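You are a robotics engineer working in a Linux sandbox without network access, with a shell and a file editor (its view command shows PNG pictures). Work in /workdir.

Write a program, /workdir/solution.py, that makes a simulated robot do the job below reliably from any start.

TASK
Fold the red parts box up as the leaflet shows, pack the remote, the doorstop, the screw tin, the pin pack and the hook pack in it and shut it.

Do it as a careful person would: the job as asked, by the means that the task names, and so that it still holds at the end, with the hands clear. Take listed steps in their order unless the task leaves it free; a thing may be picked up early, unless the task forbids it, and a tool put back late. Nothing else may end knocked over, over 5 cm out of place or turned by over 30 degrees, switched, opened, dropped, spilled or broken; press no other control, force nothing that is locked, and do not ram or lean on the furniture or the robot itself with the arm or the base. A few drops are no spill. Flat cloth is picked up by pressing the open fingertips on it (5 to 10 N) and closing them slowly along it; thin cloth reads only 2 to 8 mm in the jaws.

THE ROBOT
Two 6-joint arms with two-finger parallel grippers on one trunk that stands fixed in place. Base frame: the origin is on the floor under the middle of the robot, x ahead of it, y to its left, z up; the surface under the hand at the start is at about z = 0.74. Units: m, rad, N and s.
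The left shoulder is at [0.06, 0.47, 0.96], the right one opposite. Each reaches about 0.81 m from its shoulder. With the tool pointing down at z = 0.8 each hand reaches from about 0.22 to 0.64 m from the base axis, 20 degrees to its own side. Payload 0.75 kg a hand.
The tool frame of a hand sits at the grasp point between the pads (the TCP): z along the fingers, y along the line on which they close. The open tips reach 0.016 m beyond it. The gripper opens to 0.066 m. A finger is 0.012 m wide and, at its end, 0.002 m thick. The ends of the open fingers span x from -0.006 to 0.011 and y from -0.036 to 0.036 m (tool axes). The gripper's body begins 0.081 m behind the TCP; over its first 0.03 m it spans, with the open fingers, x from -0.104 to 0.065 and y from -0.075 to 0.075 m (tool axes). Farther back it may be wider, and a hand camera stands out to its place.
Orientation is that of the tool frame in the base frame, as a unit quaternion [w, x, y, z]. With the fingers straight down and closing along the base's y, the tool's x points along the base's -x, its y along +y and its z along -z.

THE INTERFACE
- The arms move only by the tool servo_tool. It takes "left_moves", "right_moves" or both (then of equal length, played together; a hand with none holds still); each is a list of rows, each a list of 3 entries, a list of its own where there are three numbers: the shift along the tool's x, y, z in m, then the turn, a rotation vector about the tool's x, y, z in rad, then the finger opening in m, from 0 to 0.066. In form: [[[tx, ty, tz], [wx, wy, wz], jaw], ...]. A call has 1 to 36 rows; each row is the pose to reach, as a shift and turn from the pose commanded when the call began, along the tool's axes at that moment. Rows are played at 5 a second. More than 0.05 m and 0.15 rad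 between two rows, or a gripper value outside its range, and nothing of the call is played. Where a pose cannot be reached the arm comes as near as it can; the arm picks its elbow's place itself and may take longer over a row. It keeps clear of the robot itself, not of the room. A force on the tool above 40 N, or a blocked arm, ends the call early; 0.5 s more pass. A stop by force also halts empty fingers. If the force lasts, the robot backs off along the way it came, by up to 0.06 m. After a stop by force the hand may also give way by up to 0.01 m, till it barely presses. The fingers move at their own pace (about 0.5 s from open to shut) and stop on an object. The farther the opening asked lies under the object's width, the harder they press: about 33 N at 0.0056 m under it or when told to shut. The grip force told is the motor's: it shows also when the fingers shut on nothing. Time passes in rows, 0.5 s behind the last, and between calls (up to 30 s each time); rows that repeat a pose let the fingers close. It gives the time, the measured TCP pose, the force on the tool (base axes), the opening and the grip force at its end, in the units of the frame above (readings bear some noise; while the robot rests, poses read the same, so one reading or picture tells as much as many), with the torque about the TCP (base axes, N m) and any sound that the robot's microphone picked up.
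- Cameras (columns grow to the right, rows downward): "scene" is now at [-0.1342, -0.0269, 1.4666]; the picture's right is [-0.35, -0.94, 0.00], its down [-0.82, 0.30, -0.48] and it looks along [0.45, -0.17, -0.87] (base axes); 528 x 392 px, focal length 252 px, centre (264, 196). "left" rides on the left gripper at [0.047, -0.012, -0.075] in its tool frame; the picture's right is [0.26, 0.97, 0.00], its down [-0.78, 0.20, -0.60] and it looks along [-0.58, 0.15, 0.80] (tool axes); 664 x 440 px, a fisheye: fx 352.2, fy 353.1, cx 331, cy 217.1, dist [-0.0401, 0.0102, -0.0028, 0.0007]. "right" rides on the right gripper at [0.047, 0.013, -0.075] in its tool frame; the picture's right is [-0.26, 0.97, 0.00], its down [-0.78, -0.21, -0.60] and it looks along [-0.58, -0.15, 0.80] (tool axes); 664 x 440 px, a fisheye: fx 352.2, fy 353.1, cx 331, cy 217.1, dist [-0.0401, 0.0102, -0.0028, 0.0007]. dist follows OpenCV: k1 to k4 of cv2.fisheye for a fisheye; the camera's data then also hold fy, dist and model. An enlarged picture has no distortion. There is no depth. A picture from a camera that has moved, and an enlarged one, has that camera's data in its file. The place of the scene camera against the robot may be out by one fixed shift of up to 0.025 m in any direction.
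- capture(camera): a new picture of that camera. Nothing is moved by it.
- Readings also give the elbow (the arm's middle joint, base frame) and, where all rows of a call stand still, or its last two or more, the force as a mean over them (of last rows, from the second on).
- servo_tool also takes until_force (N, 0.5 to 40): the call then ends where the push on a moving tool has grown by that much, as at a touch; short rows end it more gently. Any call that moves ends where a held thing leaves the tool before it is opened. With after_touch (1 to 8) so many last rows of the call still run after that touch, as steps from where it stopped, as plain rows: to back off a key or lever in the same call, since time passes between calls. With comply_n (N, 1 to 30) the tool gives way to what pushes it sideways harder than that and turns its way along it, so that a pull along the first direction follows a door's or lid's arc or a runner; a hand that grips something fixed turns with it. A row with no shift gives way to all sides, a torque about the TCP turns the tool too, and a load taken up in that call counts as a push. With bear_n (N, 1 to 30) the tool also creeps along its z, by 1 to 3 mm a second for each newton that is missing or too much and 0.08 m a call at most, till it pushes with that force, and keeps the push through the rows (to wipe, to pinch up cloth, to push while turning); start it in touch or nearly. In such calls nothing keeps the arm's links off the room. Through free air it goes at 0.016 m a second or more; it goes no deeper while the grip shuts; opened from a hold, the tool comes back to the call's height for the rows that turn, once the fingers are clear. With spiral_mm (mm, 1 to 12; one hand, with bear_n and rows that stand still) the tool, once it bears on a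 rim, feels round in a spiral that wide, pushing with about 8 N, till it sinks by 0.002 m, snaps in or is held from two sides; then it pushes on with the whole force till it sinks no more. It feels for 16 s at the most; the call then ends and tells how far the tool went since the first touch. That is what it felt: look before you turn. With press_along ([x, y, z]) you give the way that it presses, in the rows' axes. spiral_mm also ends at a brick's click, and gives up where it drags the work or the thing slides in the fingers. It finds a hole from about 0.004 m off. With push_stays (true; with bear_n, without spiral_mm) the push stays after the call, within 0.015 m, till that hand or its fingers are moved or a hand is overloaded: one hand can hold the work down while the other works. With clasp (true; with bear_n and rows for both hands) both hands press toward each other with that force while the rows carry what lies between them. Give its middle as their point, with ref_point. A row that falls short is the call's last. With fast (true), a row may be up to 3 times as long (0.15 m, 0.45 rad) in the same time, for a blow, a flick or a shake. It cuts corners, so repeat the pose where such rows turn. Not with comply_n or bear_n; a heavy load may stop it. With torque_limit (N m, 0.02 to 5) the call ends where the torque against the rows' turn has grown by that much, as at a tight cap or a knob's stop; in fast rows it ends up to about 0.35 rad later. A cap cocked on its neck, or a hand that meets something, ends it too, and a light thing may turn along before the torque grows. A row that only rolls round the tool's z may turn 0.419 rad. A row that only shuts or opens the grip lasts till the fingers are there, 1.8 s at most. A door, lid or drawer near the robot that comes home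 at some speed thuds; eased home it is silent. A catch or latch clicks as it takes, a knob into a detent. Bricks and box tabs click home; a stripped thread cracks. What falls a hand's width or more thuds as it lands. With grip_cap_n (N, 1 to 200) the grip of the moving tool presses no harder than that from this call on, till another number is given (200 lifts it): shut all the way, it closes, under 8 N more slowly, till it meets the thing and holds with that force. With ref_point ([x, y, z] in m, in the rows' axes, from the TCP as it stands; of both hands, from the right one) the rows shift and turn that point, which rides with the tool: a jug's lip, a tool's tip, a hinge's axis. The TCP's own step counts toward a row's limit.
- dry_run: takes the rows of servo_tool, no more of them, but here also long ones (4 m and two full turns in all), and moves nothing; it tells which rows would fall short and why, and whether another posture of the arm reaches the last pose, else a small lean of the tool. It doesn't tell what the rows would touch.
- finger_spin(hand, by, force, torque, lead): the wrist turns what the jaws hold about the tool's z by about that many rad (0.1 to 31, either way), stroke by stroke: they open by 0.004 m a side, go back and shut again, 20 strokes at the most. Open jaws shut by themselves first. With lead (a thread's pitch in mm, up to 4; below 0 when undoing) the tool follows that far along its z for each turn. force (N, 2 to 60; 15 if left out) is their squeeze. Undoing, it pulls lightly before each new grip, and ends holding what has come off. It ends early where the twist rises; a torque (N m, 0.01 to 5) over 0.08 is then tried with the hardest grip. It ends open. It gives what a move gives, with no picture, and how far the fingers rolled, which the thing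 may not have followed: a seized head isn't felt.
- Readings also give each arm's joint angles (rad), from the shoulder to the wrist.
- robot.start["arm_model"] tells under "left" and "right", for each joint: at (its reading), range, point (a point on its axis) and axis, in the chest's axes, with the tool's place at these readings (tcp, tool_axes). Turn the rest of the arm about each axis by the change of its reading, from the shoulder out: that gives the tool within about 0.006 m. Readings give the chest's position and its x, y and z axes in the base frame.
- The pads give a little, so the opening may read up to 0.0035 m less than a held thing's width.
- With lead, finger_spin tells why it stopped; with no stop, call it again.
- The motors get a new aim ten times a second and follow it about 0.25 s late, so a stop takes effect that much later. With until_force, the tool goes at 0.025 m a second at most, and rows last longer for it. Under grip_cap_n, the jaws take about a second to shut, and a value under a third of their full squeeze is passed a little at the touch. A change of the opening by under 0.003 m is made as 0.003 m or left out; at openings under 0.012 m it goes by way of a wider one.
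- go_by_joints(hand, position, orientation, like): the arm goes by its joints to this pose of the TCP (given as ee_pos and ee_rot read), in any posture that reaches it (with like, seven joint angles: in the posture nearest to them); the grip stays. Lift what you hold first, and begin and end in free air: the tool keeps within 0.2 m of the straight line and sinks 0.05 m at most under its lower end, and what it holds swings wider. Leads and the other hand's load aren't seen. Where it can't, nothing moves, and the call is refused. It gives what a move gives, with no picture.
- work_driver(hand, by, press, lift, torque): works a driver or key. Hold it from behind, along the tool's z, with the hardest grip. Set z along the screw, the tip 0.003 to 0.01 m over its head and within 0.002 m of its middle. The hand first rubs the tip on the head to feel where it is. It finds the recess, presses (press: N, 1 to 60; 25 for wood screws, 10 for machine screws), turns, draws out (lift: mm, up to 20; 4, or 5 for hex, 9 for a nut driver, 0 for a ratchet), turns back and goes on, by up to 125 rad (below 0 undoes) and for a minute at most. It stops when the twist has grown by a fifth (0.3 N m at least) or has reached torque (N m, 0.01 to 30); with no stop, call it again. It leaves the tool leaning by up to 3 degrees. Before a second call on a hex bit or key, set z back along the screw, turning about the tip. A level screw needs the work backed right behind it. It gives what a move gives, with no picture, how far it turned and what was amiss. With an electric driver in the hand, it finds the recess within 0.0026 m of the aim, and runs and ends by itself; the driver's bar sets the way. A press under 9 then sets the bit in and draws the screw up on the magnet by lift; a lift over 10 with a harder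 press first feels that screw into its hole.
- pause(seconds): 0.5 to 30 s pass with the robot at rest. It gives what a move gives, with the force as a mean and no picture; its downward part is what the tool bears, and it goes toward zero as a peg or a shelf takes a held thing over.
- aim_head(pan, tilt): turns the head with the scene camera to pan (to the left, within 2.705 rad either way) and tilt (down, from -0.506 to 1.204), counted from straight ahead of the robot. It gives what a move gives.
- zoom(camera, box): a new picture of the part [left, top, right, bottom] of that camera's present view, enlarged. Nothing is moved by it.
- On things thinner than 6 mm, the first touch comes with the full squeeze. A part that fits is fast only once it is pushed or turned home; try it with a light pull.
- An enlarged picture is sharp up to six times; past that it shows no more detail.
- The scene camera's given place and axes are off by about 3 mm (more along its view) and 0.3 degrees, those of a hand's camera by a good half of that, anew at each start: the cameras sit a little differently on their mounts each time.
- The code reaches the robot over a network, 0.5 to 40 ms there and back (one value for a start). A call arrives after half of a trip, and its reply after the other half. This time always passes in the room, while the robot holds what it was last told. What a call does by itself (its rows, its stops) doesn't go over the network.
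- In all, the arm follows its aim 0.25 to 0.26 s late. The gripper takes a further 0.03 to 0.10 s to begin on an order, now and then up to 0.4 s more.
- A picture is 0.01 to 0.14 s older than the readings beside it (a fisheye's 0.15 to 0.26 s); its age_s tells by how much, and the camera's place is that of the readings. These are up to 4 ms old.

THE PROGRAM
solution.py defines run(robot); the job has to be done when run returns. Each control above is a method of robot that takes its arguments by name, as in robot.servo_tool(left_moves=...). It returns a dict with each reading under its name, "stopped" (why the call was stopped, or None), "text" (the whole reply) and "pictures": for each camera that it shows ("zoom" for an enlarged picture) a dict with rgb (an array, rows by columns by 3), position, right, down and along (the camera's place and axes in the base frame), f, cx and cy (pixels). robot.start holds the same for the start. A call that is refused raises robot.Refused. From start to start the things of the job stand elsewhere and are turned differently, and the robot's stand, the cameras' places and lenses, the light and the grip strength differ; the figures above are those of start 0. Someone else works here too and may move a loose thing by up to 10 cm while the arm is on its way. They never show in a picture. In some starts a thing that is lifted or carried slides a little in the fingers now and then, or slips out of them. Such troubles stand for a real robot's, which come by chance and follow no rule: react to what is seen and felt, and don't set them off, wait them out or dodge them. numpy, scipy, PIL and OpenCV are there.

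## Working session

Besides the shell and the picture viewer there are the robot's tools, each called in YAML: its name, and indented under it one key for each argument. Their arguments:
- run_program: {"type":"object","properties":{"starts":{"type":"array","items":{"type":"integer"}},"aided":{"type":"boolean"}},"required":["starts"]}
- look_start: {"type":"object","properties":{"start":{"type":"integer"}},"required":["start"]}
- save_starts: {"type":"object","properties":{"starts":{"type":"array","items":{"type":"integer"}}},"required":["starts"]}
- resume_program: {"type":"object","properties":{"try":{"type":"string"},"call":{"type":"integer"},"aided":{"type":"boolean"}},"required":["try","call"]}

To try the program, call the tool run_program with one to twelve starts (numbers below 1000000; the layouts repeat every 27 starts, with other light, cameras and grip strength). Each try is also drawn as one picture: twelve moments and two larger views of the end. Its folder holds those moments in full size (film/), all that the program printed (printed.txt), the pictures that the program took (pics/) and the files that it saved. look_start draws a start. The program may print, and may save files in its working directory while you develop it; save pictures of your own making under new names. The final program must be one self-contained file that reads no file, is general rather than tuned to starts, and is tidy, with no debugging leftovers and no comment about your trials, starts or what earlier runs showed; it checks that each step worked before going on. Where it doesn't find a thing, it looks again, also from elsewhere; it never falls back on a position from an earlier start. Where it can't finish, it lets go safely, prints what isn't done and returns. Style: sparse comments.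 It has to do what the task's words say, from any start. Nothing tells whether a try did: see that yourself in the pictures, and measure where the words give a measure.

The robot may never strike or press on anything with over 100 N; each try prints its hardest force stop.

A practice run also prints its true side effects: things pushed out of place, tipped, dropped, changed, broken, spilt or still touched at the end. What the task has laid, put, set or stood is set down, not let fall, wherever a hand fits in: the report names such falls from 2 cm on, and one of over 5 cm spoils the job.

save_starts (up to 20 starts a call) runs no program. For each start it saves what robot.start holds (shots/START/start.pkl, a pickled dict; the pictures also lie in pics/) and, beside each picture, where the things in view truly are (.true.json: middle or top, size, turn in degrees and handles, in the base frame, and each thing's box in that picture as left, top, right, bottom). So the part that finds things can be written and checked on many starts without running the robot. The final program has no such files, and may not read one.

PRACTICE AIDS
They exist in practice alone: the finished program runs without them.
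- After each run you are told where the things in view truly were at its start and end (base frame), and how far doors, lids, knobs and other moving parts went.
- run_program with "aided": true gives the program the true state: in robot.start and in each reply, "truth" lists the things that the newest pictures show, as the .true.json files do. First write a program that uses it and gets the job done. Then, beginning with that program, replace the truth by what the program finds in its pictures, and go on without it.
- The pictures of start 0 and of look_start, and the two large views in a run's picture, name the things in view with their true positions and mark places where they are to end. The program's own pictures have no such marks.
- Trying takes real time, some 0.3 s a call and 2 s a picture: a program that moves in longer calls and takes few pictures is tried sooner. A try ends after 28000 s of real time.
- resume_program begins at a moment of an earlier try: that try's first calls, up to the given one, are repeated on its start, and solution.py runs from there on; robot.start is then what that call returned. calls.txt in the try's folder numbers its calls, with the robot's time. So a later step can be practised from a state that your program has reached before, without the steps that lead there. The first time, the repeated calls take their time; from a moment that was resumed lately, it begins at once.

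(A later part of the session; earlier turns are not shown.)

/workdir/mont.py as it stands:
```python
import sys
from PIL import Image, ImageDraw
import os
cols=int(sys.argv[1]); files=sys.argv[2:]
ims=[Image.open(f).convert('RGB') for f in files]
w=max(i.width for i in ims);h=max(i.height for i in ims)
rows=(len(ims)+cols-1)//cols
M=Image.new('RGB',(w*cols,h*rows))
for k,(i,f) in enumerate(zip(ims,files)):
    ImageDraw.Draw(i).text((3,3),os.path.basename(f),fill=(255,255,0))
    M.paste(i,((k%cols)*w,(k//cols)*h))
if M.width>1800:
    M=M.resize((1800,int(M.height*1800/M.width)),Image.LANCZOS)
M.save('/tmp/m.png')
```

View /workdir/runs/069_start0/film.png

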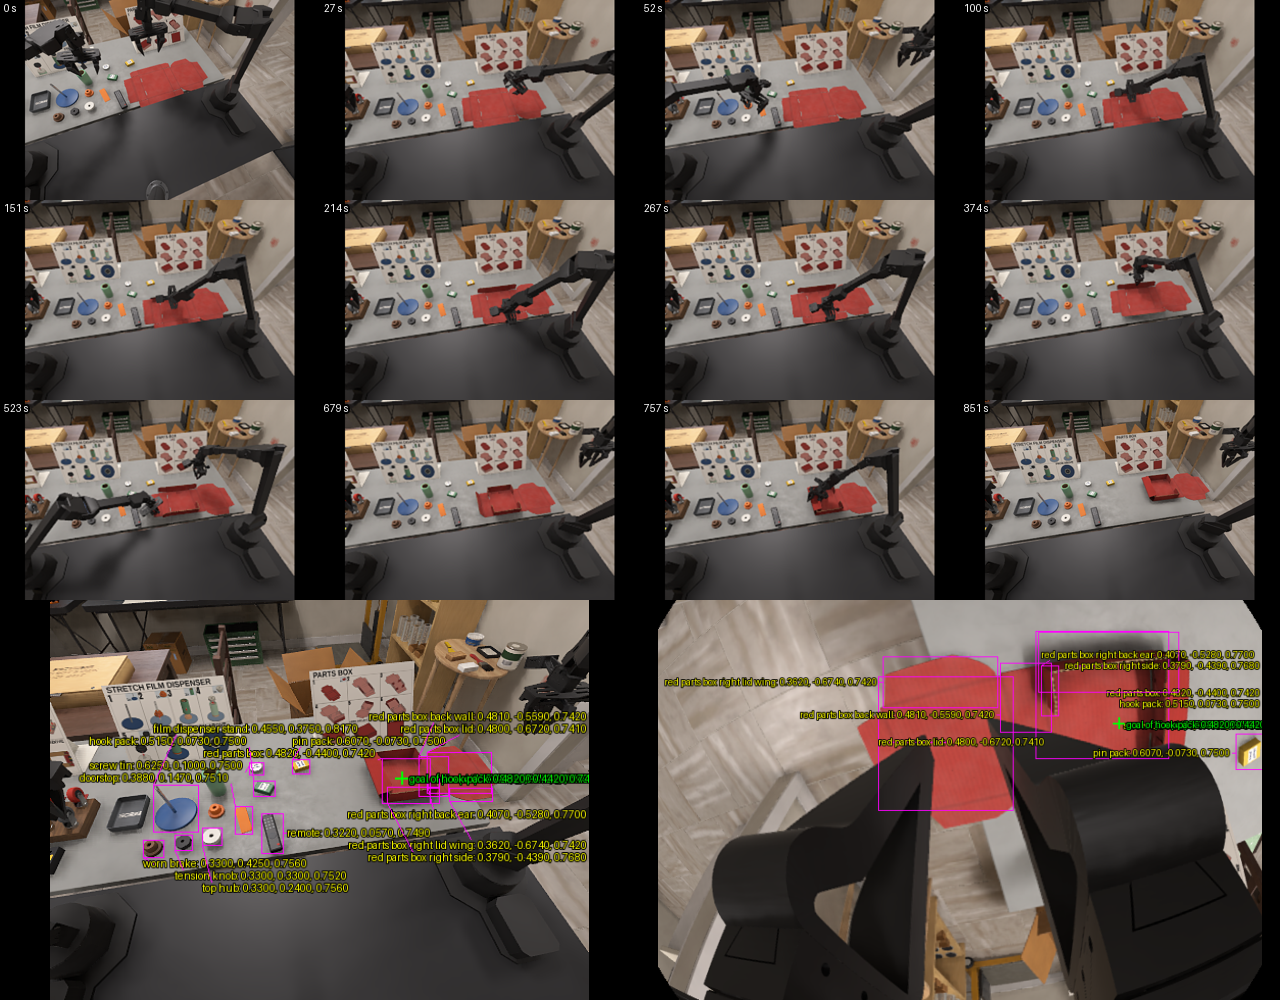

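```bash
cd /workdir && sed -n 1,125p runs/069_start0/printed.txt | cut -c1-175 | grep -v "^   locate\|^flip\|^left"
```

```text
B [ 0.3597 -0.1884] 0.017953176239524922 9 [0.2 0.2 0.3 0.1 0.4 0.2] [  0.  -0.   4.  34.  35.   9.  -0.   0.  -1.   0.   1.   2.   0.   0.   0.   4.  -1.   0.   0.   7. -16. 
B [ 0.3628 -0.1881] 0.003285109761065969 16 [0.3 0.3 0.4 0.4 0.4 0.2] [ 11.   3.   4. -70.  48. -49.   0.  -1.   0.  -4.   0.  12.  -3.  -0.   3.   1.   1.  -1.   2.   2.  43.
CHECKPOINT survey call 58
STEP the far is not up 0 t=61
touch                  anchor [ -2.2 -11.    2.1] rot [-0.1 -0.1 -0.3] Fz 20.7 w 0.0653 0.1 | [0.371, -0.194, 0.741] -1/0 
pinch -2.5 0 0.0602    anchor [ -1.4 -11.1   2. ] rot [ 0.1  0.1 -0.5] Fz 11.8 w 0.0605 10.2 | [0.369, -0.195, 0.741] -1/0 
want 46/36/0.0561      anchor [ -0.9 -14.5   1.8] rot [-0.5  0.6 -0.3] Fz 24.0 w 0.0564 10.1 | [0.366, -0.195, 0.741] -1/0 far=43
pinch -1.0 18 0.0570   anchor [  0.  -15.    2.1] rot [-0.5  0.1  0.3] Fz 15.6 w 0.0561 8.9 | [0.364, -0.196, 0.741] -1/0 far=17
want 62/36/0.0511      anchor [ -0.5 -15.3   2.4] rot [-0.5  0.3 -0. ] Fz 12.9 w 0.0503 5.3 | [0.363, -0.196, 0.741] -1/0 far=58
pinch -1.0 27 0.0533   anchor [ -0.3 -15.6   2. ] rot [-0.7 -0.3  0. ] Fz 17.5 w 0.0503 6.0 | [0.362, -0.196, 0.741] -1/0 far=25
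want 72/36/0.0459      anchor [ -0.2 -16.2   2.6] rot [-0.6  0.4 -0.2] Fz 10.3 w 0.0435 8.1 | [0.357, -0.197, 0.741] -1/0 far=63
pinch -1.0 30 0.0516   anchor [ -2.7 -17.5   1.9] rot [-1.1 -0.2  0.3] Fz 18.2 w 0.0445 9.0 | [0.355, -0.198, 0.741] -1/0 far=28
want 76/36/0.0435      anchor [ -3.5 -18.1   2.2] rot [-0.9  0.2  0.5] Fz 12.4 w 0.0422 6.0 | [0.355, -0.198, 0.741] -1/0 far=66
pinch -1.0 30 0.0516   anchor [ -4.1 -18.2   1.9] rot [-1.  -0.1  0.1] Fz 17.6 w 0.0469 1.7 | [0.354, -0.198, 0.742] -1/0 far=30
want 76/36/0.0435      anchor [ -5.  -18.5   2.1] rot [-0.8  0.2  0.8] Fz 15.9 w 0.0422 7.2 | [0.355, -0.198, 0.741] -1/0 far=66
STOP 81 servo_tool stopped in row 1 (right hand): the force on the tool passed its limit at 40 N (the readings are from after the stop); the commanded pose is now the measured
   pry stopped: stopped in row 1 (right hand): the force on the tool passed its limit at 40 N (the readings are from after the stop); the commanded pose is now the measured on
STEP the far is not up 1 t=124
touch                  anchor [ -0.9 -19.5   2. ] rot [-0.2  0.2 -0. ] Fz 23.4 w 0.066 0.0 | [0.353, -0.198, 0.741] -1/0 far=32
pinch -1.0 35 0.0573   anchor [ -0.6 -20.4   2.2] rot [-0.   0.4 -0.2] Fz 14.5 w 0.0609 6.5 | [0.352, -0.198, 0.741] -1/0 far=34
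want 90/36/0.0408      anchor [ -0.5 -21.2   2. ] rot [-0.6  0.2 -0.2] Fz 20.6 w 0.0354 0.3 | [0.351, -0.199, 0.741] -1/0 far=99
pinch -1.0 30 0.0599   anchor [ -0.8 -20.7   2.1] rot [-0.8 -0.4  0.6] Fz 21.7 w 0.0483 4.1 | [0.35, -0.199, 0.741] -1/0 far=50
want 115/40/0.0215     anchor [ -1.9 -22.1   1.9] rot [-0.5  0.1  0.3] Fz 27.8 w 0.019 0.0 | [0.35, -0.199, 0.741] -1/0 far=120
STEP the far is not up 2 t=159
STEP the box is not in place 0 t=159
touch                  anchor [ -1.4 -29.3   1.9] rot [-0.4  0.2  0.2] Fz 24.1 w 0.066 1.3 | [0.391, -0.259, 0.741] -1/0 far=63
want 138/40/0.0170     anchor [ -2.2 -30.2   2.2] rot [-0.4 -0.1  0.6] Fz 24.3 w 0.017 6.2 | [0.389, -0.26, 0.741] -1/0 far=145 fbe=-24 ffe=-24
STEP the near is not up 0 t=199
NOTE 125 right hand out of reach, approached as far as the arm can: row 6 (row 6: the arm would meet the robot's body; short by 0.009 m and 0.0 rad) ['stops so far']
NOTE 126 right hand out of reach, approached as far as the arm can: row 1 (row 1: the arm would meet the robot's body; short by 0.01 m and 0.017 rad) ['stops so far']
NOTE 129 right hand out of reach, approached as far as the arm can: row 2 (row 2: the arm would meet the robot's body; short by 0.007 m and 0.017 rad) ['stops so far']
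touch                  anchor [ 1.4 -9.3 12.3] rot [0.2 0.3 0.2] Fz 4.5 w 0.0646 0.1 | [0.387, -0.259, 0.742] -1/0 far=83
pinch -2.5 0 0.0602    anchor [-0.3  3.7 10.3] rot [0.2 0.6 0.1] Fz 0.9 w 0.0347 0.0 | [0.387, -0.259, 0.742] -1/0 far=83
NOTE 131 right hand out of reach, approached as far as the arm can: row 1 (row 1: the arm would meet the robot's body; short by 0.003 m and 0.017 rad) ['stops so far']
want 40/36/0.0500      anchor [ 0.1 10.3 10.3] rot [-38.1   0.3   0.4] Fz 2.5 w 0.0388 0.1 | [0.387, -0.259, 0.742] -1/0 far=83
NOTE 132 right hand out of reach, approached as far as the arm can: row 6 (row 6: the arm would meet the robot's body; short by 0.004 m and 0.105 rad) ['stops so far']
   pry stopped: the edge slipped
STEP the near is not up 1 t=218
NOTE 139 right hand out of reach, approached as far as the arm can: row 6 (row 6: the arm would meet the robot's body; short by 0.007 m and 0.0 rad) ['stops so far']
NOTE 140 right hand out of reach, approached as far as the arm can: row 1 (row 1: the arm would meet the robot's body; short by 0.01 m and 0.017 rad) ['stops so far']
NOTE 143 right hand out of reach, approached as far as the arm can: row 1 (row 1: the arm would meet the robot's body; short by 0.004 m and 0.0 rad) ['stops so far']
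touch                  anchor [-1.  -9.  12.9] rot [ 0.1  0.4 -0. ] Fz 4.4 w 0.066 0.1 | [0.387, -0.259, 0.742] -1/0 far=83
pinch -2.0 -5 0.0612   anchor [-0.5 -0.4 11.8] rot [0.3 0.5 0. ] Fz 2.7 w 0.0439 0.2 | [0.387, -0.259, 0.742] -1/0 far=83
want 34/36/0.0507      anchor [-1.8 -4.   4.4] rot [-2.4  0.7  0.2] Fz 4.4 w 0.0418 0.0 | [0.387, -0.259, 0.742] -1/0 far=83
   pry stopped: the edge slipped
STEP the near is not up 2 t=240
NOTE 153 right hand out of reach, approached as far as the arm can: row 6 (row 6: the arm would meet the robot's body; short by 0.008 m and 0.0 rad) ['stops so far']
NOTE 154 right hand out of reach, approached as far as the arm can: row 1 (row 1: the arm would meet the robot's body; short by 0.012 m and 0.017 rad) ['stops so far']
NOTE 157 right hand out of reach, approached as far as the arm can: row 1 (row 1: the arm would meet the robot's body; short by 0.004 m and 0.0 rad) ['stops so far']
touch                  anchor [-2.  -9.2 14.6] rot [0.1 0.6 0.3] Fz 2.9 w 0.066 0.1 | [0.389, -0.259, 0.742] -1/0 far=83
pinch -3.0 -6 0.0612   anchor [-3.1 -0.6 12.3] rot [0.3 0.7 0.4] Fz 2.1 w 0.0422 0.1 | [0.389, -0.259, 0.742] -1/0 far=83
want 35/36/0.0507      anchor [-2.3 -4.2  5. ] rot [-2.2  1.4  0.8] Fz 2.7 w 0.0422 0.1 | [0.389, -0.259, 0.742] -1/0 far=83
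   pry stopped: the edge slipped
STEP the near is not up 3 t=262
NOTE 167 right hand out of reach, approached as far as the arm can: row 6 (row 6: the arm would meet the robot's body; short by 0.004 m and 0.0 rad) ['stops so far']
NOTE 168 right hand out of reach, approached as far as the arm can: row 1 (row 1: the arm would meet the robot's body; short by 0.008 m and 0.017 rad) ['stops so far']
NOTE 171 right hand out of reach, approached as far as the arm can: row 1 (row 1: the arm would meet the robot's body; short by 0.004 m and 0.0 rad) ['stops so far']
touch                  anchor [-1.9 -9.7 11. ] rot [0.4 0.3 0.1] Fz 3.3 w 0.066 0.1 | [0.39, -0.259, 0.742] -1/0 far=83
pinch -2.5 -5 0.0611   anchor [-0.5  0.3 10. ] rot [0.1 0.3 0.5] Fz 0.7 w 0.0422 0.0 | [0.39, -0.259, 0.742] -1/0 far=83
want 35/36/0.0507      anchor [-2.  -2.2  3.2] rot [-2.2  0.9  0.5] Fz 7.2 w 0.0415 0.0 | [0.39, -0.259, 0.741] -1/0 far=83
   pry stopped: the edge slipped
STEP the near is not up 4 t=284
touch                  anchor [-0.3 -9.8  2.2] rot [-0.2  0.2 -0.6] Fz 26.0 w 0.0656 0.1 | [0.393, -0.259, 0.741] -1/0 far=83
pinch -2.0 -5 0.0094   anchor [  1.4 -26.3   2.2] rot [ 0.3  0.4 -0.1] Fz 29.5 w 0.0558 9.2 | [0.413, -0.257, 0.741] -1/0 far=83
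want 44/36/0.0618      anchor [ -2.1 -19.8   2.8] rot [-1.1  0.5 -0.9] Fz 22.2 w 0.0544 0.1 | [0.403, -0.259, 0.741] 0/0 far=83 near=1
   pry stopped: the edge slipped
STEP the near is not up 5 t=308
touch                  anchor [  0.1 -10.3   2.8] rot [0.2 0.1 0. ] Fz 33.0 w 0.066 0.1 | [0.402, -0.258, 0.742] 0/0 far=83 near=1
pinch -3.0 -3 0.0606   anchor [ 0.1 -6.5  2.2] rot [0.2 0.3 0.1] Fz 28.4 w 0.0564 9.6 | [0.402, -0.258, 0.741] 0/0 far=83 near=1
want 41/36/0.0535      anchor [ 0.2 -3.5  2.6] rot [ 0.4 -0.   0.1] Fz 23.5 w 0.0541 8.8 | [0.402, -0.258, 0.741] 0/0 far=83 near=43
pinch -1.0 15 0.0535   anchor [ 0.8 -6.9  2.5] rot [0.1 0.  0. ] Fz 20.3 w 0.0527 8.9 | [0.407, -0.259, 0.741] -1/0 far=83 near=16
want 57/36/0.0497      anchor [ 0.4 -7.7  2.8] rot [-0.4 -0.4 -0.1] Fz 21.7 w 0.05 5.6 | [0.407, -0.259, 0.741] -1/0 far=83 near=56
pinch -1.0 23 0.0504   anchor [ 0.3 -8.1  2.4] rot [-0.2 -0.1 -0.1] Fz 18.4 w 0.0486 9.2 | [0.409, -0.259, 0.741] -1/0 far=83 near=24
want 65/36/0.0461      anchor [-0.  -8.2  2.7] rot [-0.3 -0.4 -0.1] Fz 20.7 w 0.0452 7.6 | [0.409, -0.259, 0.741] -1/0 far=83 near=63
pinch -1.0 28 0.0481   anchor [-1.9 -6.5  2.5] rot [ 0.2  0.3 -0.4] Fz 23.3 w 0.0469 6.1 | [0.41, -0.261, 0.742] -1/0 far=83 near=22
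want 70/36/0.0432      anchor [-2.  -7.5  2.6] rot [ 0.   0.1 -0.2] Fz 23.9 w 0.0456 6.0 | [0.41, -0.261, 0.741] -1/0 far=83 near=60
pinch -1.0 30 0.0472   anchor [-1.1 -9.2  2.3] rot [-0.2 -0.  -0.2] Fz 16.4 w 0.0439 2.1 | [0.413, -0.26, 0.741] -1/0 far=83 near=30
STOP 212 servo_tool stopped in row 12 (right hand): the force on the tool passed its limit at 40 N (the readings are from after the stop); the commanded pose is now the measur
   pry stopped: stopped in row 12 (right hand): the force on the tool passed its limit at 40 N (the readings are from after the stop); the commanded pose is now the measured o
STEP the near is not up 6 t=367
STEP the box is not in place 0 t=367
touch                  anchor [  0.7 -14.7   2.3] rot [ 0.2  0.  -0.3] Fz 27.2 w 0.0649 0.0 | [0.392, -0.263, 0.741] 0/0 far=82 near=30
pinch -1.0 27 0.0580   anchor [  0.9 -14.6   2.4] rot [ 0.2 -0.2 -0.4] Fz 29.3 w 0.0551 9.3 | [0.392, -0.263, 0.741] 0/0 far=82 near=30
```

```bash
cd /workdir && grep -E "^(12[3-9]|13[89]|15[23]|16[67]|18[0-3]) " runs/069_start0/trace.txt | cut -c1-100; awk '/STEP the far is not up 0/,/CHECKPOINT raise_sides/' runs/069_start7/printed.txt | cut -c1-150 | grep -v "^   locate\|^left\|pry stopped: stop" | sed 's/  */ /g'
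```

```text
123 t=202 go_by r n=0 p=[ 256. -248.  877.] z=[ 0.04  0.   -1.  ] w=0.0646 0.0 F=[0.5, 0.3, 4.6] | [
125 t=204 servo r n=7 p=[ 252. -248.  770.] z=[ 0.07  0.02 -1.  ] w=0.0646 0.0 F=[1.4, 1.3, 4.1] | [
126 t=205 servo r n=1 p=[ 252. -248.  769.] z=[ 0.07  0.02 -1.  ] w=0.0646 0.1 F=[1.8, 0.9, 4.9] | [
127 t=206 servo r n=1 p=[ 252. -248.  768.] z=[ 0.07  0.01 -1.  ] w=0.0646 0.1 F=[-2.5, -5.1, 2.3] |
128 t=206 servo r n=1 p=[ 254. -245.  769.] z=[ 0.08  0.02 -1.  ] w=0.0646 0.0 F=[-3.7, -5.0, 2.1] |
129 t=207 servo r n=4 p=[ 254. -245.  767.] z=[ 0.07  0.02 -1.  ] w=0.0646 0.1 F=[-3.4, -4.2, 4.5] |
139 t=223 servo r n=7 p=[ 255. -248.  770.] z=[ 0.06  0.02 -1.  ] w=0.066 0.1 F=[1.8, 1.4, 4.3] | [0
153 t=245 servo r n=7 p=[ 257. -246.  770.] z=[ 0.08  0.01 -1.  ] w=0.066 0.1 F=[2.2, 1.2, 2.8] | [0
167 t=267 servo r n=7 p=[ 259. -247.  767.] z=[ 0.07  0.02 -1.  ] w=0.066 0.1 F=[2.1, 1.4, 3.2] | [0
181 t=290 servo r n=7 p=[ 262. -244.  767.] z=[ 0.07  0.02 -1.  ] w=0.066 0.0 F=[2.4, 1.5, -2.8] | [
182 t=290 servo r n=1 p=[ 261. -246.  762.] z=[ 0.06  0.01 -1.  ] w=0.066 0.0 F=[0.1, -1.5, 3.8] | [
183 t=291 servo r n=1 p=[ 262. -244.  763.] z=[ 0.07  0.02 -1.  ] w=0.066 0.1 F=[2.0, 1.7, -7.0] | [
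STEP the far is not up 0 t=164
flip -1 0
touch anchor [ 0.5 -9.1 2.1] rot [ 0.1 -0.1 -0.3] Fz 28.2 w 0.0636 0.1 | [0.402, -0.252, 0.741] -2/0 near=81
pinch -2.5 0 0.0602 anchor [ 0.7 -9. 2.4] rot [ 0.4 0. -0.3] Fz 15.4 w 0.0612 9.5 | [0.403, -0.252, 0.741] -2/0 near=81
want 46/36/0.0565 anchor [ 1.1 -11.3 2.2] rot [-1. 0.3 -0.1] Fz 18.6 w 0.0456 0.0 | [0.4, -0.253, 0.741] -2/0 far=3 near=81
 pry stopped: the edge slipped
STEP the far is not up 1 t=185
flip -1 0
touch anchor [ 0.8 -10.5 2.3] rot [-0.3 -0.1 0.1] Fz 28.0 w 0.064 0.6 | [0.4, -0.252, 0.741] -2/0 far=3 near=81
pinch -2.0 2 0.0604 anchor [ 0.9 -10.7 2.6] rot [0.2 0.1 0.1] Fz 15.0 w 0.062 9.4 | [0.4, -0.252, 0.741] -2/0 far=3 near=81
want 48/36/0.0575 anchor [ 0.8 -12. 2.3] rot [-0.3 -0.1 0.1] Fz 18.1 w 0.0573 8.5 | [0.399, -0.252, 0.741] -3/0 far=47 near=81
pinch -1.0 19 0.0579 anchor [ 0.7 -12.4 2.5] rot [-0.3 -0.3 1. ] Fz 16.4 w 0.0554 9.0 | [0.397, -0.252, 0.741] -2/0 far=20 near=81
want 65/36/0.0512 anchor [ 0.8 -11.6 2.8] rot [-0.8 0.2 -0.6] Fz 11.7 w 0.046 9.3 | [0.39, -0.253, 0.741] -3/0 far=56 near=81
pinch -1.0 28 0.0539 anchor [ -1.9 -14.2 2.3] rot [-0.6 -0.1 0.4] Fz 20.7 w 0.0472 3.2 | [0.388, -0.253, 0.742] -2/0 far=24 near=81
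want 75/36/0.0455 anchor [ -2. -14.6 2.5] rot [-0.5 -0.1 0.3] Fz 11.9 w 0.0441 9.0 | [0.387, -0.253, 0.741] -3/0 far=62 near=81
pinch -1.0 30 0.0529 anchor [ -3.8 -15.6 2.1] rot [-0.6 -0.1 0.5] Fz 19.9 w 0.0476 2.8 | [0.387, -0.253, 0.742] -3/0 far=29 near=81
want 77/36/0.0439 anchor [ -4.3 -15.5 2.5] rot [-0.3 0.1 0.6] Fz 10.1 w 0.0425 8.3 | [0.387, -0.253, 0.741] -3/0 far=65 near=81
pinch -1.0 30 0.0529 anchor [ -4.6 -16.1 2.4] rot [-0.8 -0.1 0.4] Fz 19.0 w 0.0456 2.4 | [0.386, -0.254, 0.742] -3/0 far=31 near=81
want 77/36/0.0439 anchor [ -5. -16.2 2.2] rot [-0.4 0.3 0.6] Fz 13.3 w 0.041 6.8 | [0.386, -0.254, 0.741] -3/0 far=69 near=81
pinch -1.0 30 0.0529 anchor [ -4.7 -17.1 2.4] rot [-0.9 -0.1 0.7] Fz 18.1 w 0.0464 2.6 | [0.386, -0.255, 0.741] -2/0 far=34 near=81
want 77/36/0.0439 anchor [ -5.5 -16.4 2.3] rot [-0.5 0. 0.3] Fz 11.0 w 0.0406 5.2 | [0.386, -0.255, 0.741] -2/0 far=69 near=81
 pry stopped: the edge sticks
STEP the far is not up 2 t=251
flip -1 0
touch anchor [ 0.8 -24.7 2.7] rot [ 0.4 -0.4 0.3] Fz 26.1 w 0.0647 0.0 | [0.378, -0.259, 0.746] -2/2 back=1 far=2 fw=1 near=81
want 138/40/0.0144 anchor [ 1.5 -26.1 2.1] rot [-0.2 -0.1 0. ] Fz 25.9 w 0.0133 0.0 | [0.375, -0.26, 0.741] -2/0 far=14 near=81
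STEP the far is not up 3 t=276
flip -1 0
touch anchor [ 0.1 -12.2 2.1] rot [-0.4 -0. 0.3] Fz 26.7 w 0.0644 1.5 | [0.375, -0.259, 0.741] -3/0 far=14 fw=1 near=81
pinch -1.0 13 0.0593 anchor [ 0.1 -12.5 2.3] rot [ 0.1 -0. 0.4] Fz 15.8 w 0.0616 7.2 | [0.375, -0.259, 0.741] -3/0 far=15 fw=1 near=81
want 58/36/0.0536 anchor [ 1.4 -11.6 2.9] rot [-0.6 0.4 -0.6] Fz 8.3 w 0.048 3.7 | [0.363, -0.261, 0.741] -3/0 far=51 fw=1 near=80
pinch -1.0 24 0.0553 anchor [ 0.7 -12.5 2.1] rot [-0.5 -0.3 0.9] Fz 19.0 w 0.0468 8.9 | [0.363, -0.261, 0.741] -3/0 far=21 fw=1 near=80
STOP 174 servo_tool stopped in row 6 (right hand): the held thing left the tool; the commanded pose is now the measured one
want 70/36/0.0480 anchor [ -0.1 -12.6 3.5] rot [-0.6 0.2 0.6] Fz 7.3 w 0.0472 9.8 | [0.361, -0.261, 0.741] -3/0 far=50 fw=1 near=80
STOP 176 servo_tool stopped in row 2 (right hand): the force on the tool passed its limit at 40 N (the readings are from after the stop); the commande
STEP the far is not up 4 t=309
STEP the box is not in place 0 t=309
flip -1 0
STOP 197 servo_tool stopped in row 4 (right hand): the force on the tool passed its limit at 40 N (the readings are from after the stop); the commande
STEP the far is not up 5 t=336
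flip -1 0
touch anchor [ 0.7 -13.2 2.3] rot [0.1 0.1 0.3] Fz 26.5 w 0.0659 0.3 | [0.388, -0.249, 0.741] 0/0 far=22 fw=1 near=81
pinch -1.0 21 0.0585 anchor [ 0.7 -13.5 2.3] rot [0.4 0.3 0.4] Fz 15.6 w 0.0597 5.5 | [0.388, -0.249, 0.741] 0/0 far=22 fw=1 near=81
want 68/36/0.0505 anchor [ 2.4 -13.7 2.7] rot [-0.5 0.4 -0.6] Fz 9.7 w 0.0452 4.9 | [0.375, -0.251, 0.741] 0/0 far=59 fw=1 near=81
pinch -1.0 30 0.0544 anchor [ -2. -15.5 2.3] rot [-0.3 0. 0.9] Fz 21.0 w 0.0484 3.2 | [0.373, -0.252, 0.742] 0/0 far=22 fw=1 near=81
want 78/36/0.0446 anchor [ -2.1 -16.7 2.8] rot [-0.5 0.4 0.5] Fz 11.8 w 0.0445 8.2 | [0.372, -0.252, 0.741] 0/0 far=60 near=81
pinch -1.0 30 0.0544 anchor [ -4.7 -16.9 2.2] rot [-0.4 0.1 0.8] Fz 21.4 w 0.0484 3.3 | [0.371, -0.252, 0.742] 0/0 far=22 fw=1 near=81
want 78/36/0.0446 anchor [ -4.7 -18. 2.4] rot [-0.7 0.5 1. ] Fz 11.9 w 0.0452 8.2 | [0.371, -0.253, 0.741] 0/0 far=59 near=81
pinch -1.0 30 0.0544 anchor [ -6.8 -17.4 1.9] rot [-0.5 0.2 0.9] Fz 20.4 w 0.0468 3.0 | [0.371, -0.253, 0.742] 0/0 far=22 fw=1 near=81
want 115/40/0.0170 anchor [ -6.1 -20.3 2.8] rot [0.5 0.6 1. ] Fz 28.0 w 0.0441 10.0 | [0.368, -0.254, 0.741] -1/0 far=66 near=81
STEP the far is not up 6 t=386
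flip -1 0
touch anchor [ 1.7 -14.4 2.2] rot [-0.1 -0.3 0.2] Fz 28.0 w 0.0659 0.5 | [0.371, -0.257, 0.741] 1/0 far=24 fw=1 near=81
pinch -1.0 23 0.0583 anchor [ 1.7 -14.6 2.5] rot [ 0.1 -0.4 0.2] Fz 13.2 w 0.0597 7.4 | [0.371, -0.257, 0.741] 1/0 far=25 fw=1 near=81
want 71/36/0.0494 anchor [ 2.8 -13.6 2.8] rot [-0.7 0.4 -0.6] Fz 7.1 w 0.0437 6.2 | [0.358, -0.259, 0.741] 1/0 far=63 fw=1 near=80
pinch -1.0 30 0.0551 anchor [ 1.8 -15.6 2.4] rot [-0.6 -0.5 0.8] Fz 17.6 w 0.0488 2.6 | [0.357, -0.259, 0.742] 1/0 far=32 fw=1 near=80
want 79/36/0.0445 anchor [ 0.6 -14.9 2.5] rot [-0.7 0.1 0. ] Fz 8.3 w 0.0437 7.1 | [0.357, -0.259, 0.741] 1/0 far=63 fw=1 near=80
pinch -1.0 30 0.0551 anchor [ 0.1 -14.2 2.2] rot [-0.8 -0.4 0.7] Fz 17.0 w 0.0433 2.9 | [0.358, -0.258, 0.741] 1/0 far=33 fw=1 near=80
STOP 238 servo_tool stopped in row 11 (right hand): the held thing left the tool; the commanded pose is now the measured one
STOP 239 servo_tool stopped in row 7 (right hand): the held thing left the tool; the commanded pose is now the measured one
STOP 240 servo_tool stopped in row 1 (right hand): the held thing left the tool; the commanded pose is now the measured one
want 115/40/0.0175 anchor [ -1.1 -16.8 2.2] rot [-0.6 0.4 0.4] Fz 15.6 w 0.016 0.1 | [0.357, -0.258, 0.741] 1/0 far=108 near=80
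STEP the far is not up 7 t=431
STEP the box is not in place 0 t=431
flip -1 0
touch anchor [ 1.1 -35.9 2.3] rot [ 0.1 -0.1 0.3] Fz 25.9 w 0.0659 0.6 | [0.384, -0.249, 0.741] 1/0 far=60 near=80
want 143/40/0.0186 anchor [ 0.4 -35.3 2.5] rot [-0.4 0.1 0.4] Fz 20.3 w 0.0183 6.2 | [0.383, -0.249, 0.741] 1/0 far=144 fbe=-22 ffe=-22 near=
CHECKPOINT raise_sides call 269
```

```bash
cd /workdir && ls runs/069_start6/pics | tail -8; cat /tmp/pre.py; sed -n 1,40p /tmp/t1.py; cat /tmp/trk.py | head -40; python3 mont.py 2 $(ls runs/069_start6/pics/*.png | sort -V | tail -n 8 | head -n 4)
```

```text
119_zoom.json
119_zoom.png
128_zoom.json
128_zoom.png
129_zoom.json
129_zoom.png
130_zoom.json
130_zoom.png
import glob
src=''.join(open(f).read() for f in sorted(glob.glob('/workdir/src/*.py')))+open('/workdir/dev/dbg.py').read()
exec(src)
class Dummy:
    start=None;Refused=Exception
def trail(arm,way):
    q,e=arm.posture(way);print('ease',round(float(e),2))
    for M in way:
        q,m=arm.solve(M,q);print('  ',np.round(M[:3,3],3),np.round(q,2),round(m,4))
exec(open('/tmp/trk.py').read())
rig,x=load(Dummy,'/workdir/runs/041_start4/ck_walls.pkl')
W=dict(near=83,far=80);E={f'{a} {b} ear':88 for a in('near','far') for b in('front','back')}
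L={**W,**E,'near':89,'far':89,'front':90,'top':80,'inner':100}
cases=[('041',97,(.40,-.176,-6),{},{'near':(0,100)}),('041',134,(.45,-.18,-9),{},{'near':(0,100)}),('041',162,(.39,-.25,0),{'near':83},{'far':(0,100)}),('041',175,(.39,-.25,0),{'near':83},{'far':(0,100)}),
('041',206,(.39,-.25,0),{'near':83},{'far':(0,100)}),('041',218,(.39,-.25,0),{'near':83},{'far':(0,100)}),('041',238,(.39,-.25,0),W,{'near back ear':(-5,110)}),
('042',258,(.39,-.25,0),{**W,**E,'near front ear':0},{'far front ear':(-5,110)}),('042',303,(.39,-.25,0),{**W,**E},{'inner':(0,110)}),('042',326,(.39,-.25,0),{**W,**E},{'inner':(0,110)}),('042',349,(.39,-.25,0),{**W,**E,'inner':90},{'front':(0,95)}),
('053',393,(.39,-.2,0),L,{}),('053',435,(.39,-.2,0),L,{'flap':(0,110)}),('053',535,(.39,-.2,0),{**L,'flap':103},{'far wing':(0,110)}),
('056',626,(.39,-.2,0),{**L,'flap':103,'far wing':83,'near wing':92},{'back':(0,92)}),('056',684,(.39,-.2,0),{**L,'flap':103,'far wing':83,'near wing':92,'back':88},{'lid':(0,95)})]
ims=[]
for r,n,B,a,u in cases:
    v=View(pic(f'/workdir/runs/{r}_start4/pics/{n:03d}_zoom.png'));v.M=rig.scene_shift@v.M
    box=Box(flat_pose(B[0],B[1],np.radians(B[2])));box.angle.update(a)
    if a.get('top'): box.fixed={'top','inner','near front ear','far front ear'}
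    t=time.time();q=read_box(v,box,u);print(r,n,f'{time.time()-t:.2f}s q={q:.2f}',astr(box))
    ims.append(overlay(v,box))
cv2.imwrite('/tmp/m.png',cv2.resize(np.vstack([np.hstack(ims[k:k+4]) for k in range(0,16,4)]),None,fx=.92,fy=.92,interpolation=cv2.INTER_AREA)[...,::-1])
exec(open('/tmp/pre.py').read())
import time
from PIL import Image
def pic(path):
    d=json.load(open(path.replace('.png','.json')));d={k:np.array(v) if isinstance(v,list) else v for k,v in d.items()}
    d['rgb']=np.array(Image.open(path).convert('RGB'));return d
def overlay(view,box,scale=1):
    im=cv2.resize(view.rgb,None,fx=scale,fy=scale,interpolation=cv2.INTER_CUBIC).copy();eye=view.M[:3,3]
    uv=view.project(placed_edges(box,eye,red_edges(box,eye,NAMES))[0]);ok=sample(view.dark,uv)<.5
    for p,o in zip(uv,ok): cv2.circle(im,(int((p[0]*scale-.5)*8),int((p[1]*scale-.5)*8)),5,(0,255,255) if o else (255,255,0),-1,cv2.LINE_AA,3)
    return im
def mkview(d):
    M=d['M'];p=dict(rgb=d['rgb'],position=M[:3,3],right=M[:3,0],down=M[:3,1],along=M[:3,2],f=d['f'][0],fy=d['f'][1],cx=d['c'][0],cy=d['c'][1])
    if d['k'] is not None: p.update(model='fisheye',dist=d['k'])
    v=View(p);v.given=d.get('given');return v
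STARTS=[0,2,6,7,10,12,13,15,18,19]
def data(s): return pickle.load(open(f'/workdir/runs/057_start{s}/data.pkl','rb'))
```

View /tmp/m.png

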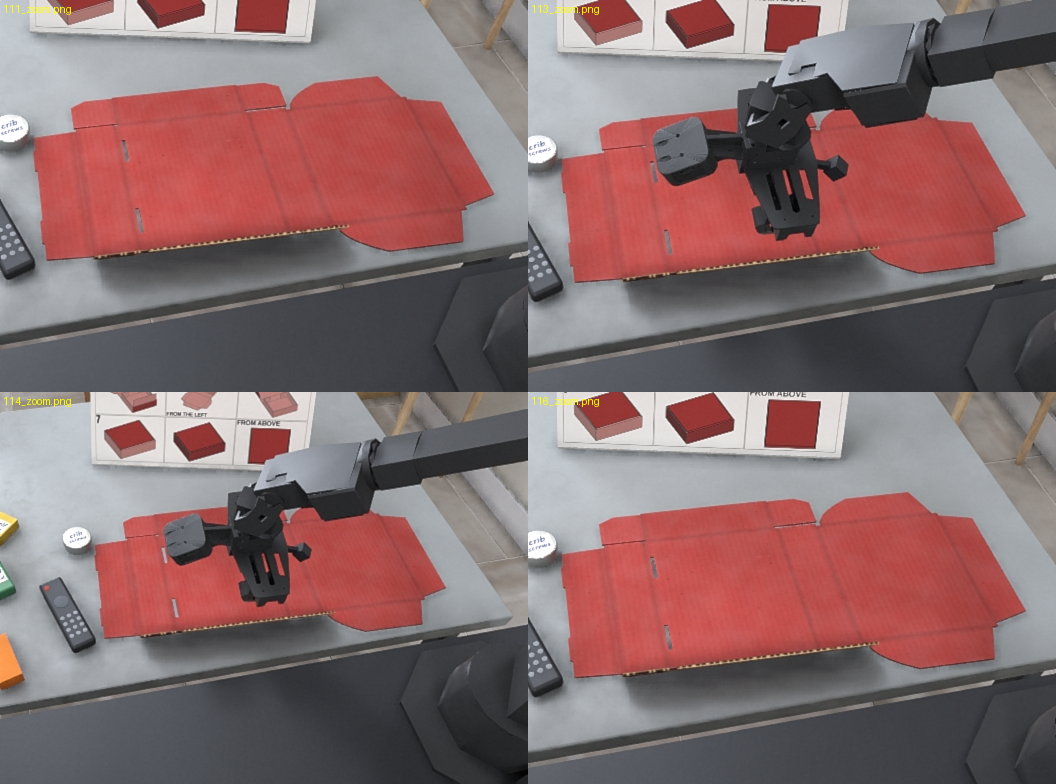

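```bash
cd /workdir && df -h . | tail -1; python3 mont.py 4 $(ls runs/069_start7/pics/*.png | sort -V | tail -n 12)
```

```text
/dev/vda        252G  2.9G   79G   4% /
```

View /tmp/m.png

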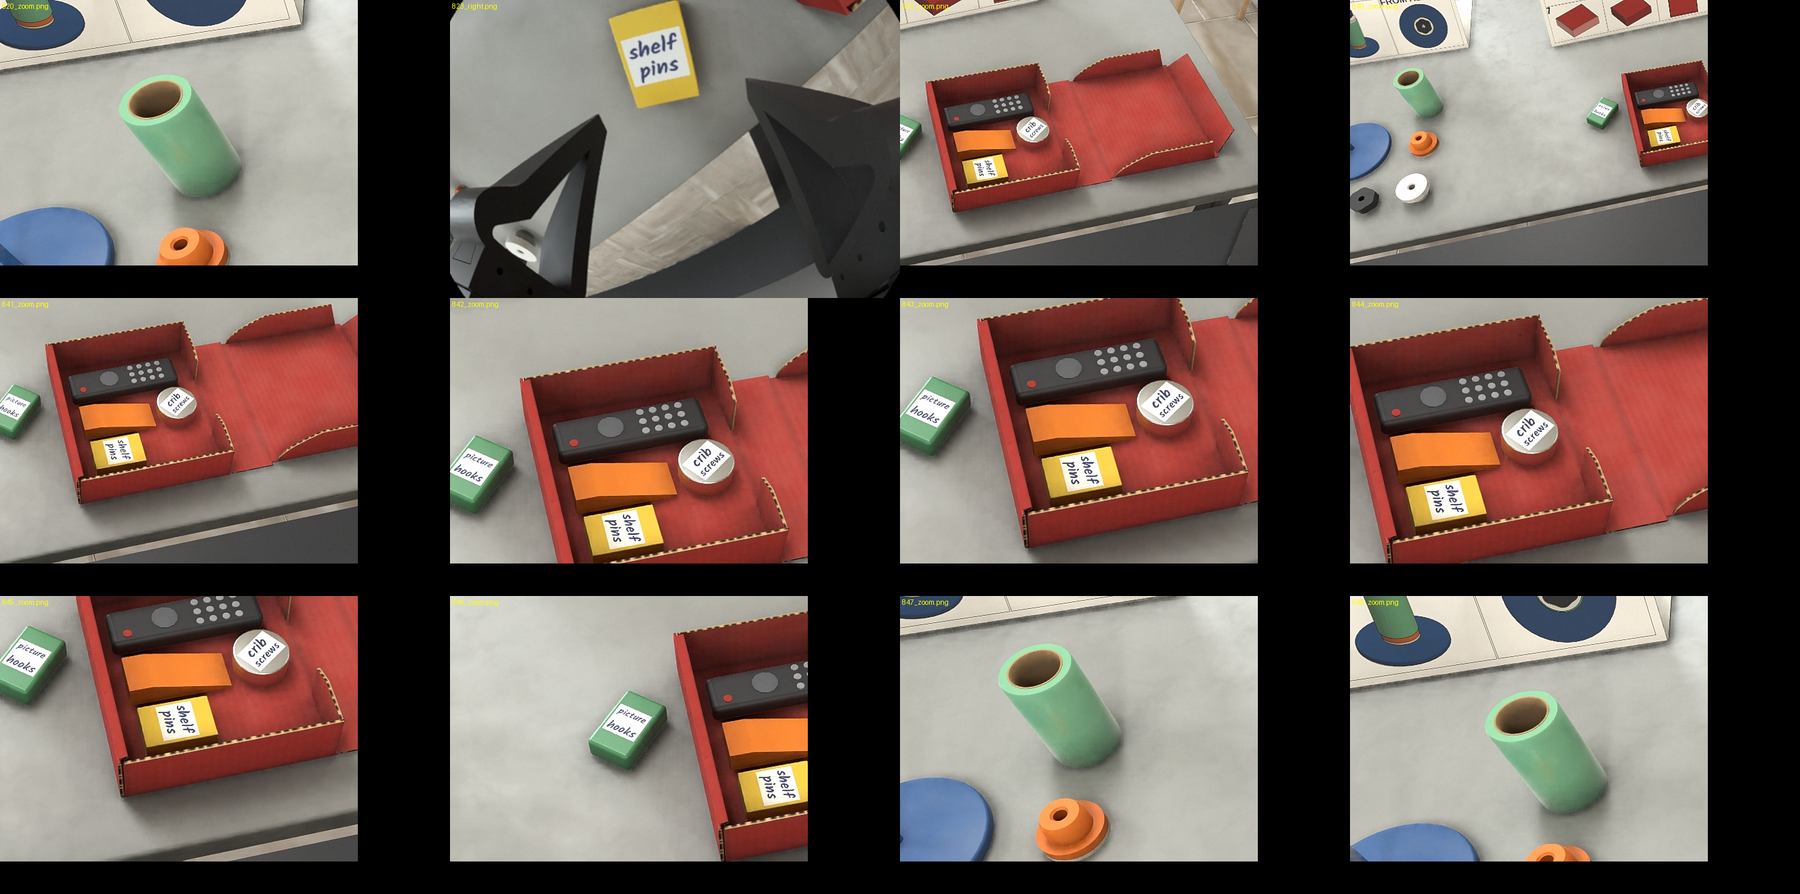

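```bash
cd /workdir && grep -E "^(4(1[2-9]|[23][0-9]|40)) " runs/069_start7/trace.txt | sed 's/far=[0-9]* //;s/fbe=[0-9]* //;s/near=[0-9]* //;s/nbe=[0-9]* //' | cut -c1-190; grep -n "click" runs/069_start7/printed.txt | cut -c1-200
```

```text
412 t=815 servo r n=1 p=[ 443. -157.  767.] z=[-0.04  0.03 -1.  ] w=0.0659 0.2 F=[2.3, 1.8, 4.3] | [0.39, -0.267, 0.742] 0/0 ffe=86 front=42 inner=88 nfe=87 top=3
413 t=816 servo r n=5 p=[ 442. -164.  760.] z=[-0.04  0.03 -1.  ] w=0.0659 0.0 F=[3.4, 6.0, 28.8] | [0.39, -0.267, 0.741] 0/0 ffe=86 front=42 inner=88 nfe=87 top=3
414 t=819 servo r n=11 p=[ 449. -186.  775.] z=[ 0.02  0.56 -0.83] w=0.0472 0.3 F=[5.9, 6.1, 13.0] | [0.39, -0.267, 0.741] 0/0 ffe=89 front=88 inner=88 nfe=89 top=3
415 t=822 servo l n=9 p=[ 306. -179.  816.] z=[ 0.27 -0.66 -0.7 ] w=0.0402 0.0 F=[-6.3, 16.7, 3.1] | [0.39, -0.267, 0.741] 0/0 ffe=89 front=88 inner=88 nfe=89 top=3
416 t=824 servo l n=7 p=[ 306. -183.  794.] z=[ 0.27 -0.68 -0.68] w=0.0406 1.2 F=[-2.8, 10.0, 6.1] | [0.39, -0.267, 0.741] 0/0 ffe=89 front=89 inner=106 nfe=89 top=5
417 t=827 servo r n=16 p=[ 442. -203.  829.] z=[-0.03  0.05 -1.  ] w=0.0655 0.0 F=[0.2, 0.4, -7.4] | [0.389, -0.268, 0.741] 0/0 ffe=89 front=88 inner=107 nfe=89 top=5
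418 t=829 servo r n=5 p=[ 442. -181.  809.] z=[-0.04  0.05 -1.  ] w=0.0655 0.0 F=[2.2, 0.6, 4.2] | [0.389, -0.268, 0.741] 0/0 ffe=89 front=88 inner=108 nfe=89 top=5
419 t=831 servo r n=7 p=[ 442. -191.  800.] z=[-0.03  0.06 -1.  ] w=0.0351 0.7 F=[-0.6, -0.3, 8.4] | [0.39, -0.267, 0.741] 0/0 ffe=90 front=90 inner=116 nfe=90 top=7
420 t=835 servo l n=15 p=[277.   1. 941.] z=[ 0.27 -0.66 -0.7 ] w=0.0503 0.0 F=[4.7, -9.8, -2.4] | [0.389, -0.266, 0.741] -1/0 ffe=90 front=90 inner=117 nfe=90 top=8
421 t=841 servo r n=28 p=[ 451. -174.  787.] z=[-0.    0.07 -1.  ] w=0.0078 32.9 F=[-5.0, -4.7, 17.4] | [0.397, -0.261, 0.741] -1/0 ffe=90 front=91 inner=123 nfe=90 top=57
422 t=846 servo r n=19 p=[453. -63. 789.] z=[-0.01  0.07 -1.  ] w=0.0078 33.1 F=[-12.1, -12.1, 2.9] | [0.402, -0.15, 0.742] 0/0 ffe=90 front=90 inner=121 nfe=90 top=58
423 t=847 servo r n=5 p=[453. -63. 788.] z=[-0.    0.07 -1.  ] w=0.0086 8.4 F=[6.9, 7.2, 10.7] | [0.402, -0.15, 0.741] 0/0 ffe=90 front=90 inner=120 nfe=90 top=59
425 t=850 go_by l n=0 p=[317.  30. 893.] z=[ 0.3  -0.05 -0.95] w=0.0503 0.0 F=[-5.9, 11.2, -0.8] | [0.402, -0.15, 0.741] 0/0 ffe=90 front=90 inner=120 nfe=90 top=60
426 t=852 servo l n=12 p=[314. -66. 816.] z=[ 0.3  -0.04 -0.95] w=0.0023 0.0 F=[-6.1, 16.8, 2.1] | [0.402, -0.15, 0.741] 0/0 ffe=90 front=90 inner=120 nfe=90 top=60
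427 t=853 servo l n=1 p=[317. -74. 824.] z=[ 0.3  -0.07 -0.95] w=0.0023 0.2 F=[-2.5, 8.7, 1.6] | [0.402, -0.15, 0.741] 0/0 ffe=90 front=90 inner=120 nfe=90 top=60
428 t=854 servo l n=1 p=[315. -69. 818.] z=[ 0.3  -0.05 -0.95] w=0.0023 0.0 F=[0.0, 0.0, -0.6] | [0.402, -0.15, 0.741] 0/0 ffe=90 front=90 inner=120 nfe=90 top=60
429 t=855 servo l n=1 p=[315. -71. 821.] z=[ 0.3  -0.05 -0.95] w=0.0023 0.1 F=[-3.6, 9.0, -2.7] | [0.402, -0.15, 0.741] 0/0 ffe=90 front=90 inner=120 nfe=90 top=60
430 t=857 servo l n=7 p=[312. -70. 815.] z=[ 0.29 -0.05 -0.96] w=0.002 0.1 F=[3.2, -9.8, 21.6] | [0.402, -0.15, 0.741] 0/0 ffe=90 front=90 inner=119 nfe=90 top=61
431 t=858 servo l n=5 p=[312. -71. 815.] z=[ 0.29 -0.06 -0.95] w=0.0016 0.2 F=[4.4, -11.5, 27.6] | [0.402, -0.15, 0.741] 0/0 ffe=90 front=90 inner=115 nfe=90 top=65
432 t=860 servo l n=5 p=[312. -71. 814.] z=[ 0.29 -0.06 -0.95] w=0.0012 0.1 F=[4.9, -13.8, 31.8] | [0.402, -0.15, 0.742] 0/0 ffe=90 front=90 inner=112 nfe=90 top=68
433 t=862 servo l n=5 p=[311. -70. 814.] z=[ 0.29 -0.06 -0.96] w=0.0008 0.1 F=[2.5, -3.4, 34.8] | [0.401, -0.15, 0.742] 0/0 ffe=90 front=90 inner=109 nfe=90 top=71
434 t=863 servo l n=5 p=[311. -70. 813.] z=[ 0.29 -0.05 -0.96] w=0.0008 0.0 F=[-2.7, 7.6, 38.1] | [0.401, -0.15, 0.742] 0/0 ffe=90 front=90 inner=102 nfe=90 top=78
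435 t=864 servo l n=5 p=[311. -70. 813.] z=[ 0.29 -0.05 -0.96] w=0.0008 0.0 F=[-1.9, 6.5, 0.4] | [0.4, -0.15, 0.742] 0/0 ffe=90 front=90 inner=100 nfe=90 top=81
436 t=866 servo l n=7 p=[316.  27. 909.] z=[ 0.31 -0.08 -0.95] w=0.0039 0.0 F=[5.1, -13.9, -0.6] | [0.401, -0.15, 0.742] 0/0 ffe=90 front=90 inner=100 nfe=90 top=80
437 t=868 go_by l n=0 p=[ 221.  424. 1079.] z=[ 0.05  0.03 -1.  ] w=0.0039 0.1 F=[4.8, -2.5, 4.8] | [0.401, -0.15, 0.742] 0/0 ffe=90 front=90 inner=100 nfe=90 top=80
438 t=870 servo r n=4 p=[454. -60. 790.] z=[ 0.    0.08 -1.  ] w=0.03 0.1 F=[3.2, 3.9, -6.0] | [0.401, -0.15, 0.742] 0/0 ffe=90 front=90 inner=101 nfe=90 top=78
439 t=871 servo r n=5 p=[454. -61. 889.] z=[ 0.02  0.1  -1.  ] w=0.03 0.1 F=[1.0, 1.4, -6.3] | [0.401, -0.15, 0.742] 0/0 ffe=90 front=90 inner=101 nfe=90 top=78
214:NOTE 435 heard: click, click ['heard', 'stops so far']
```

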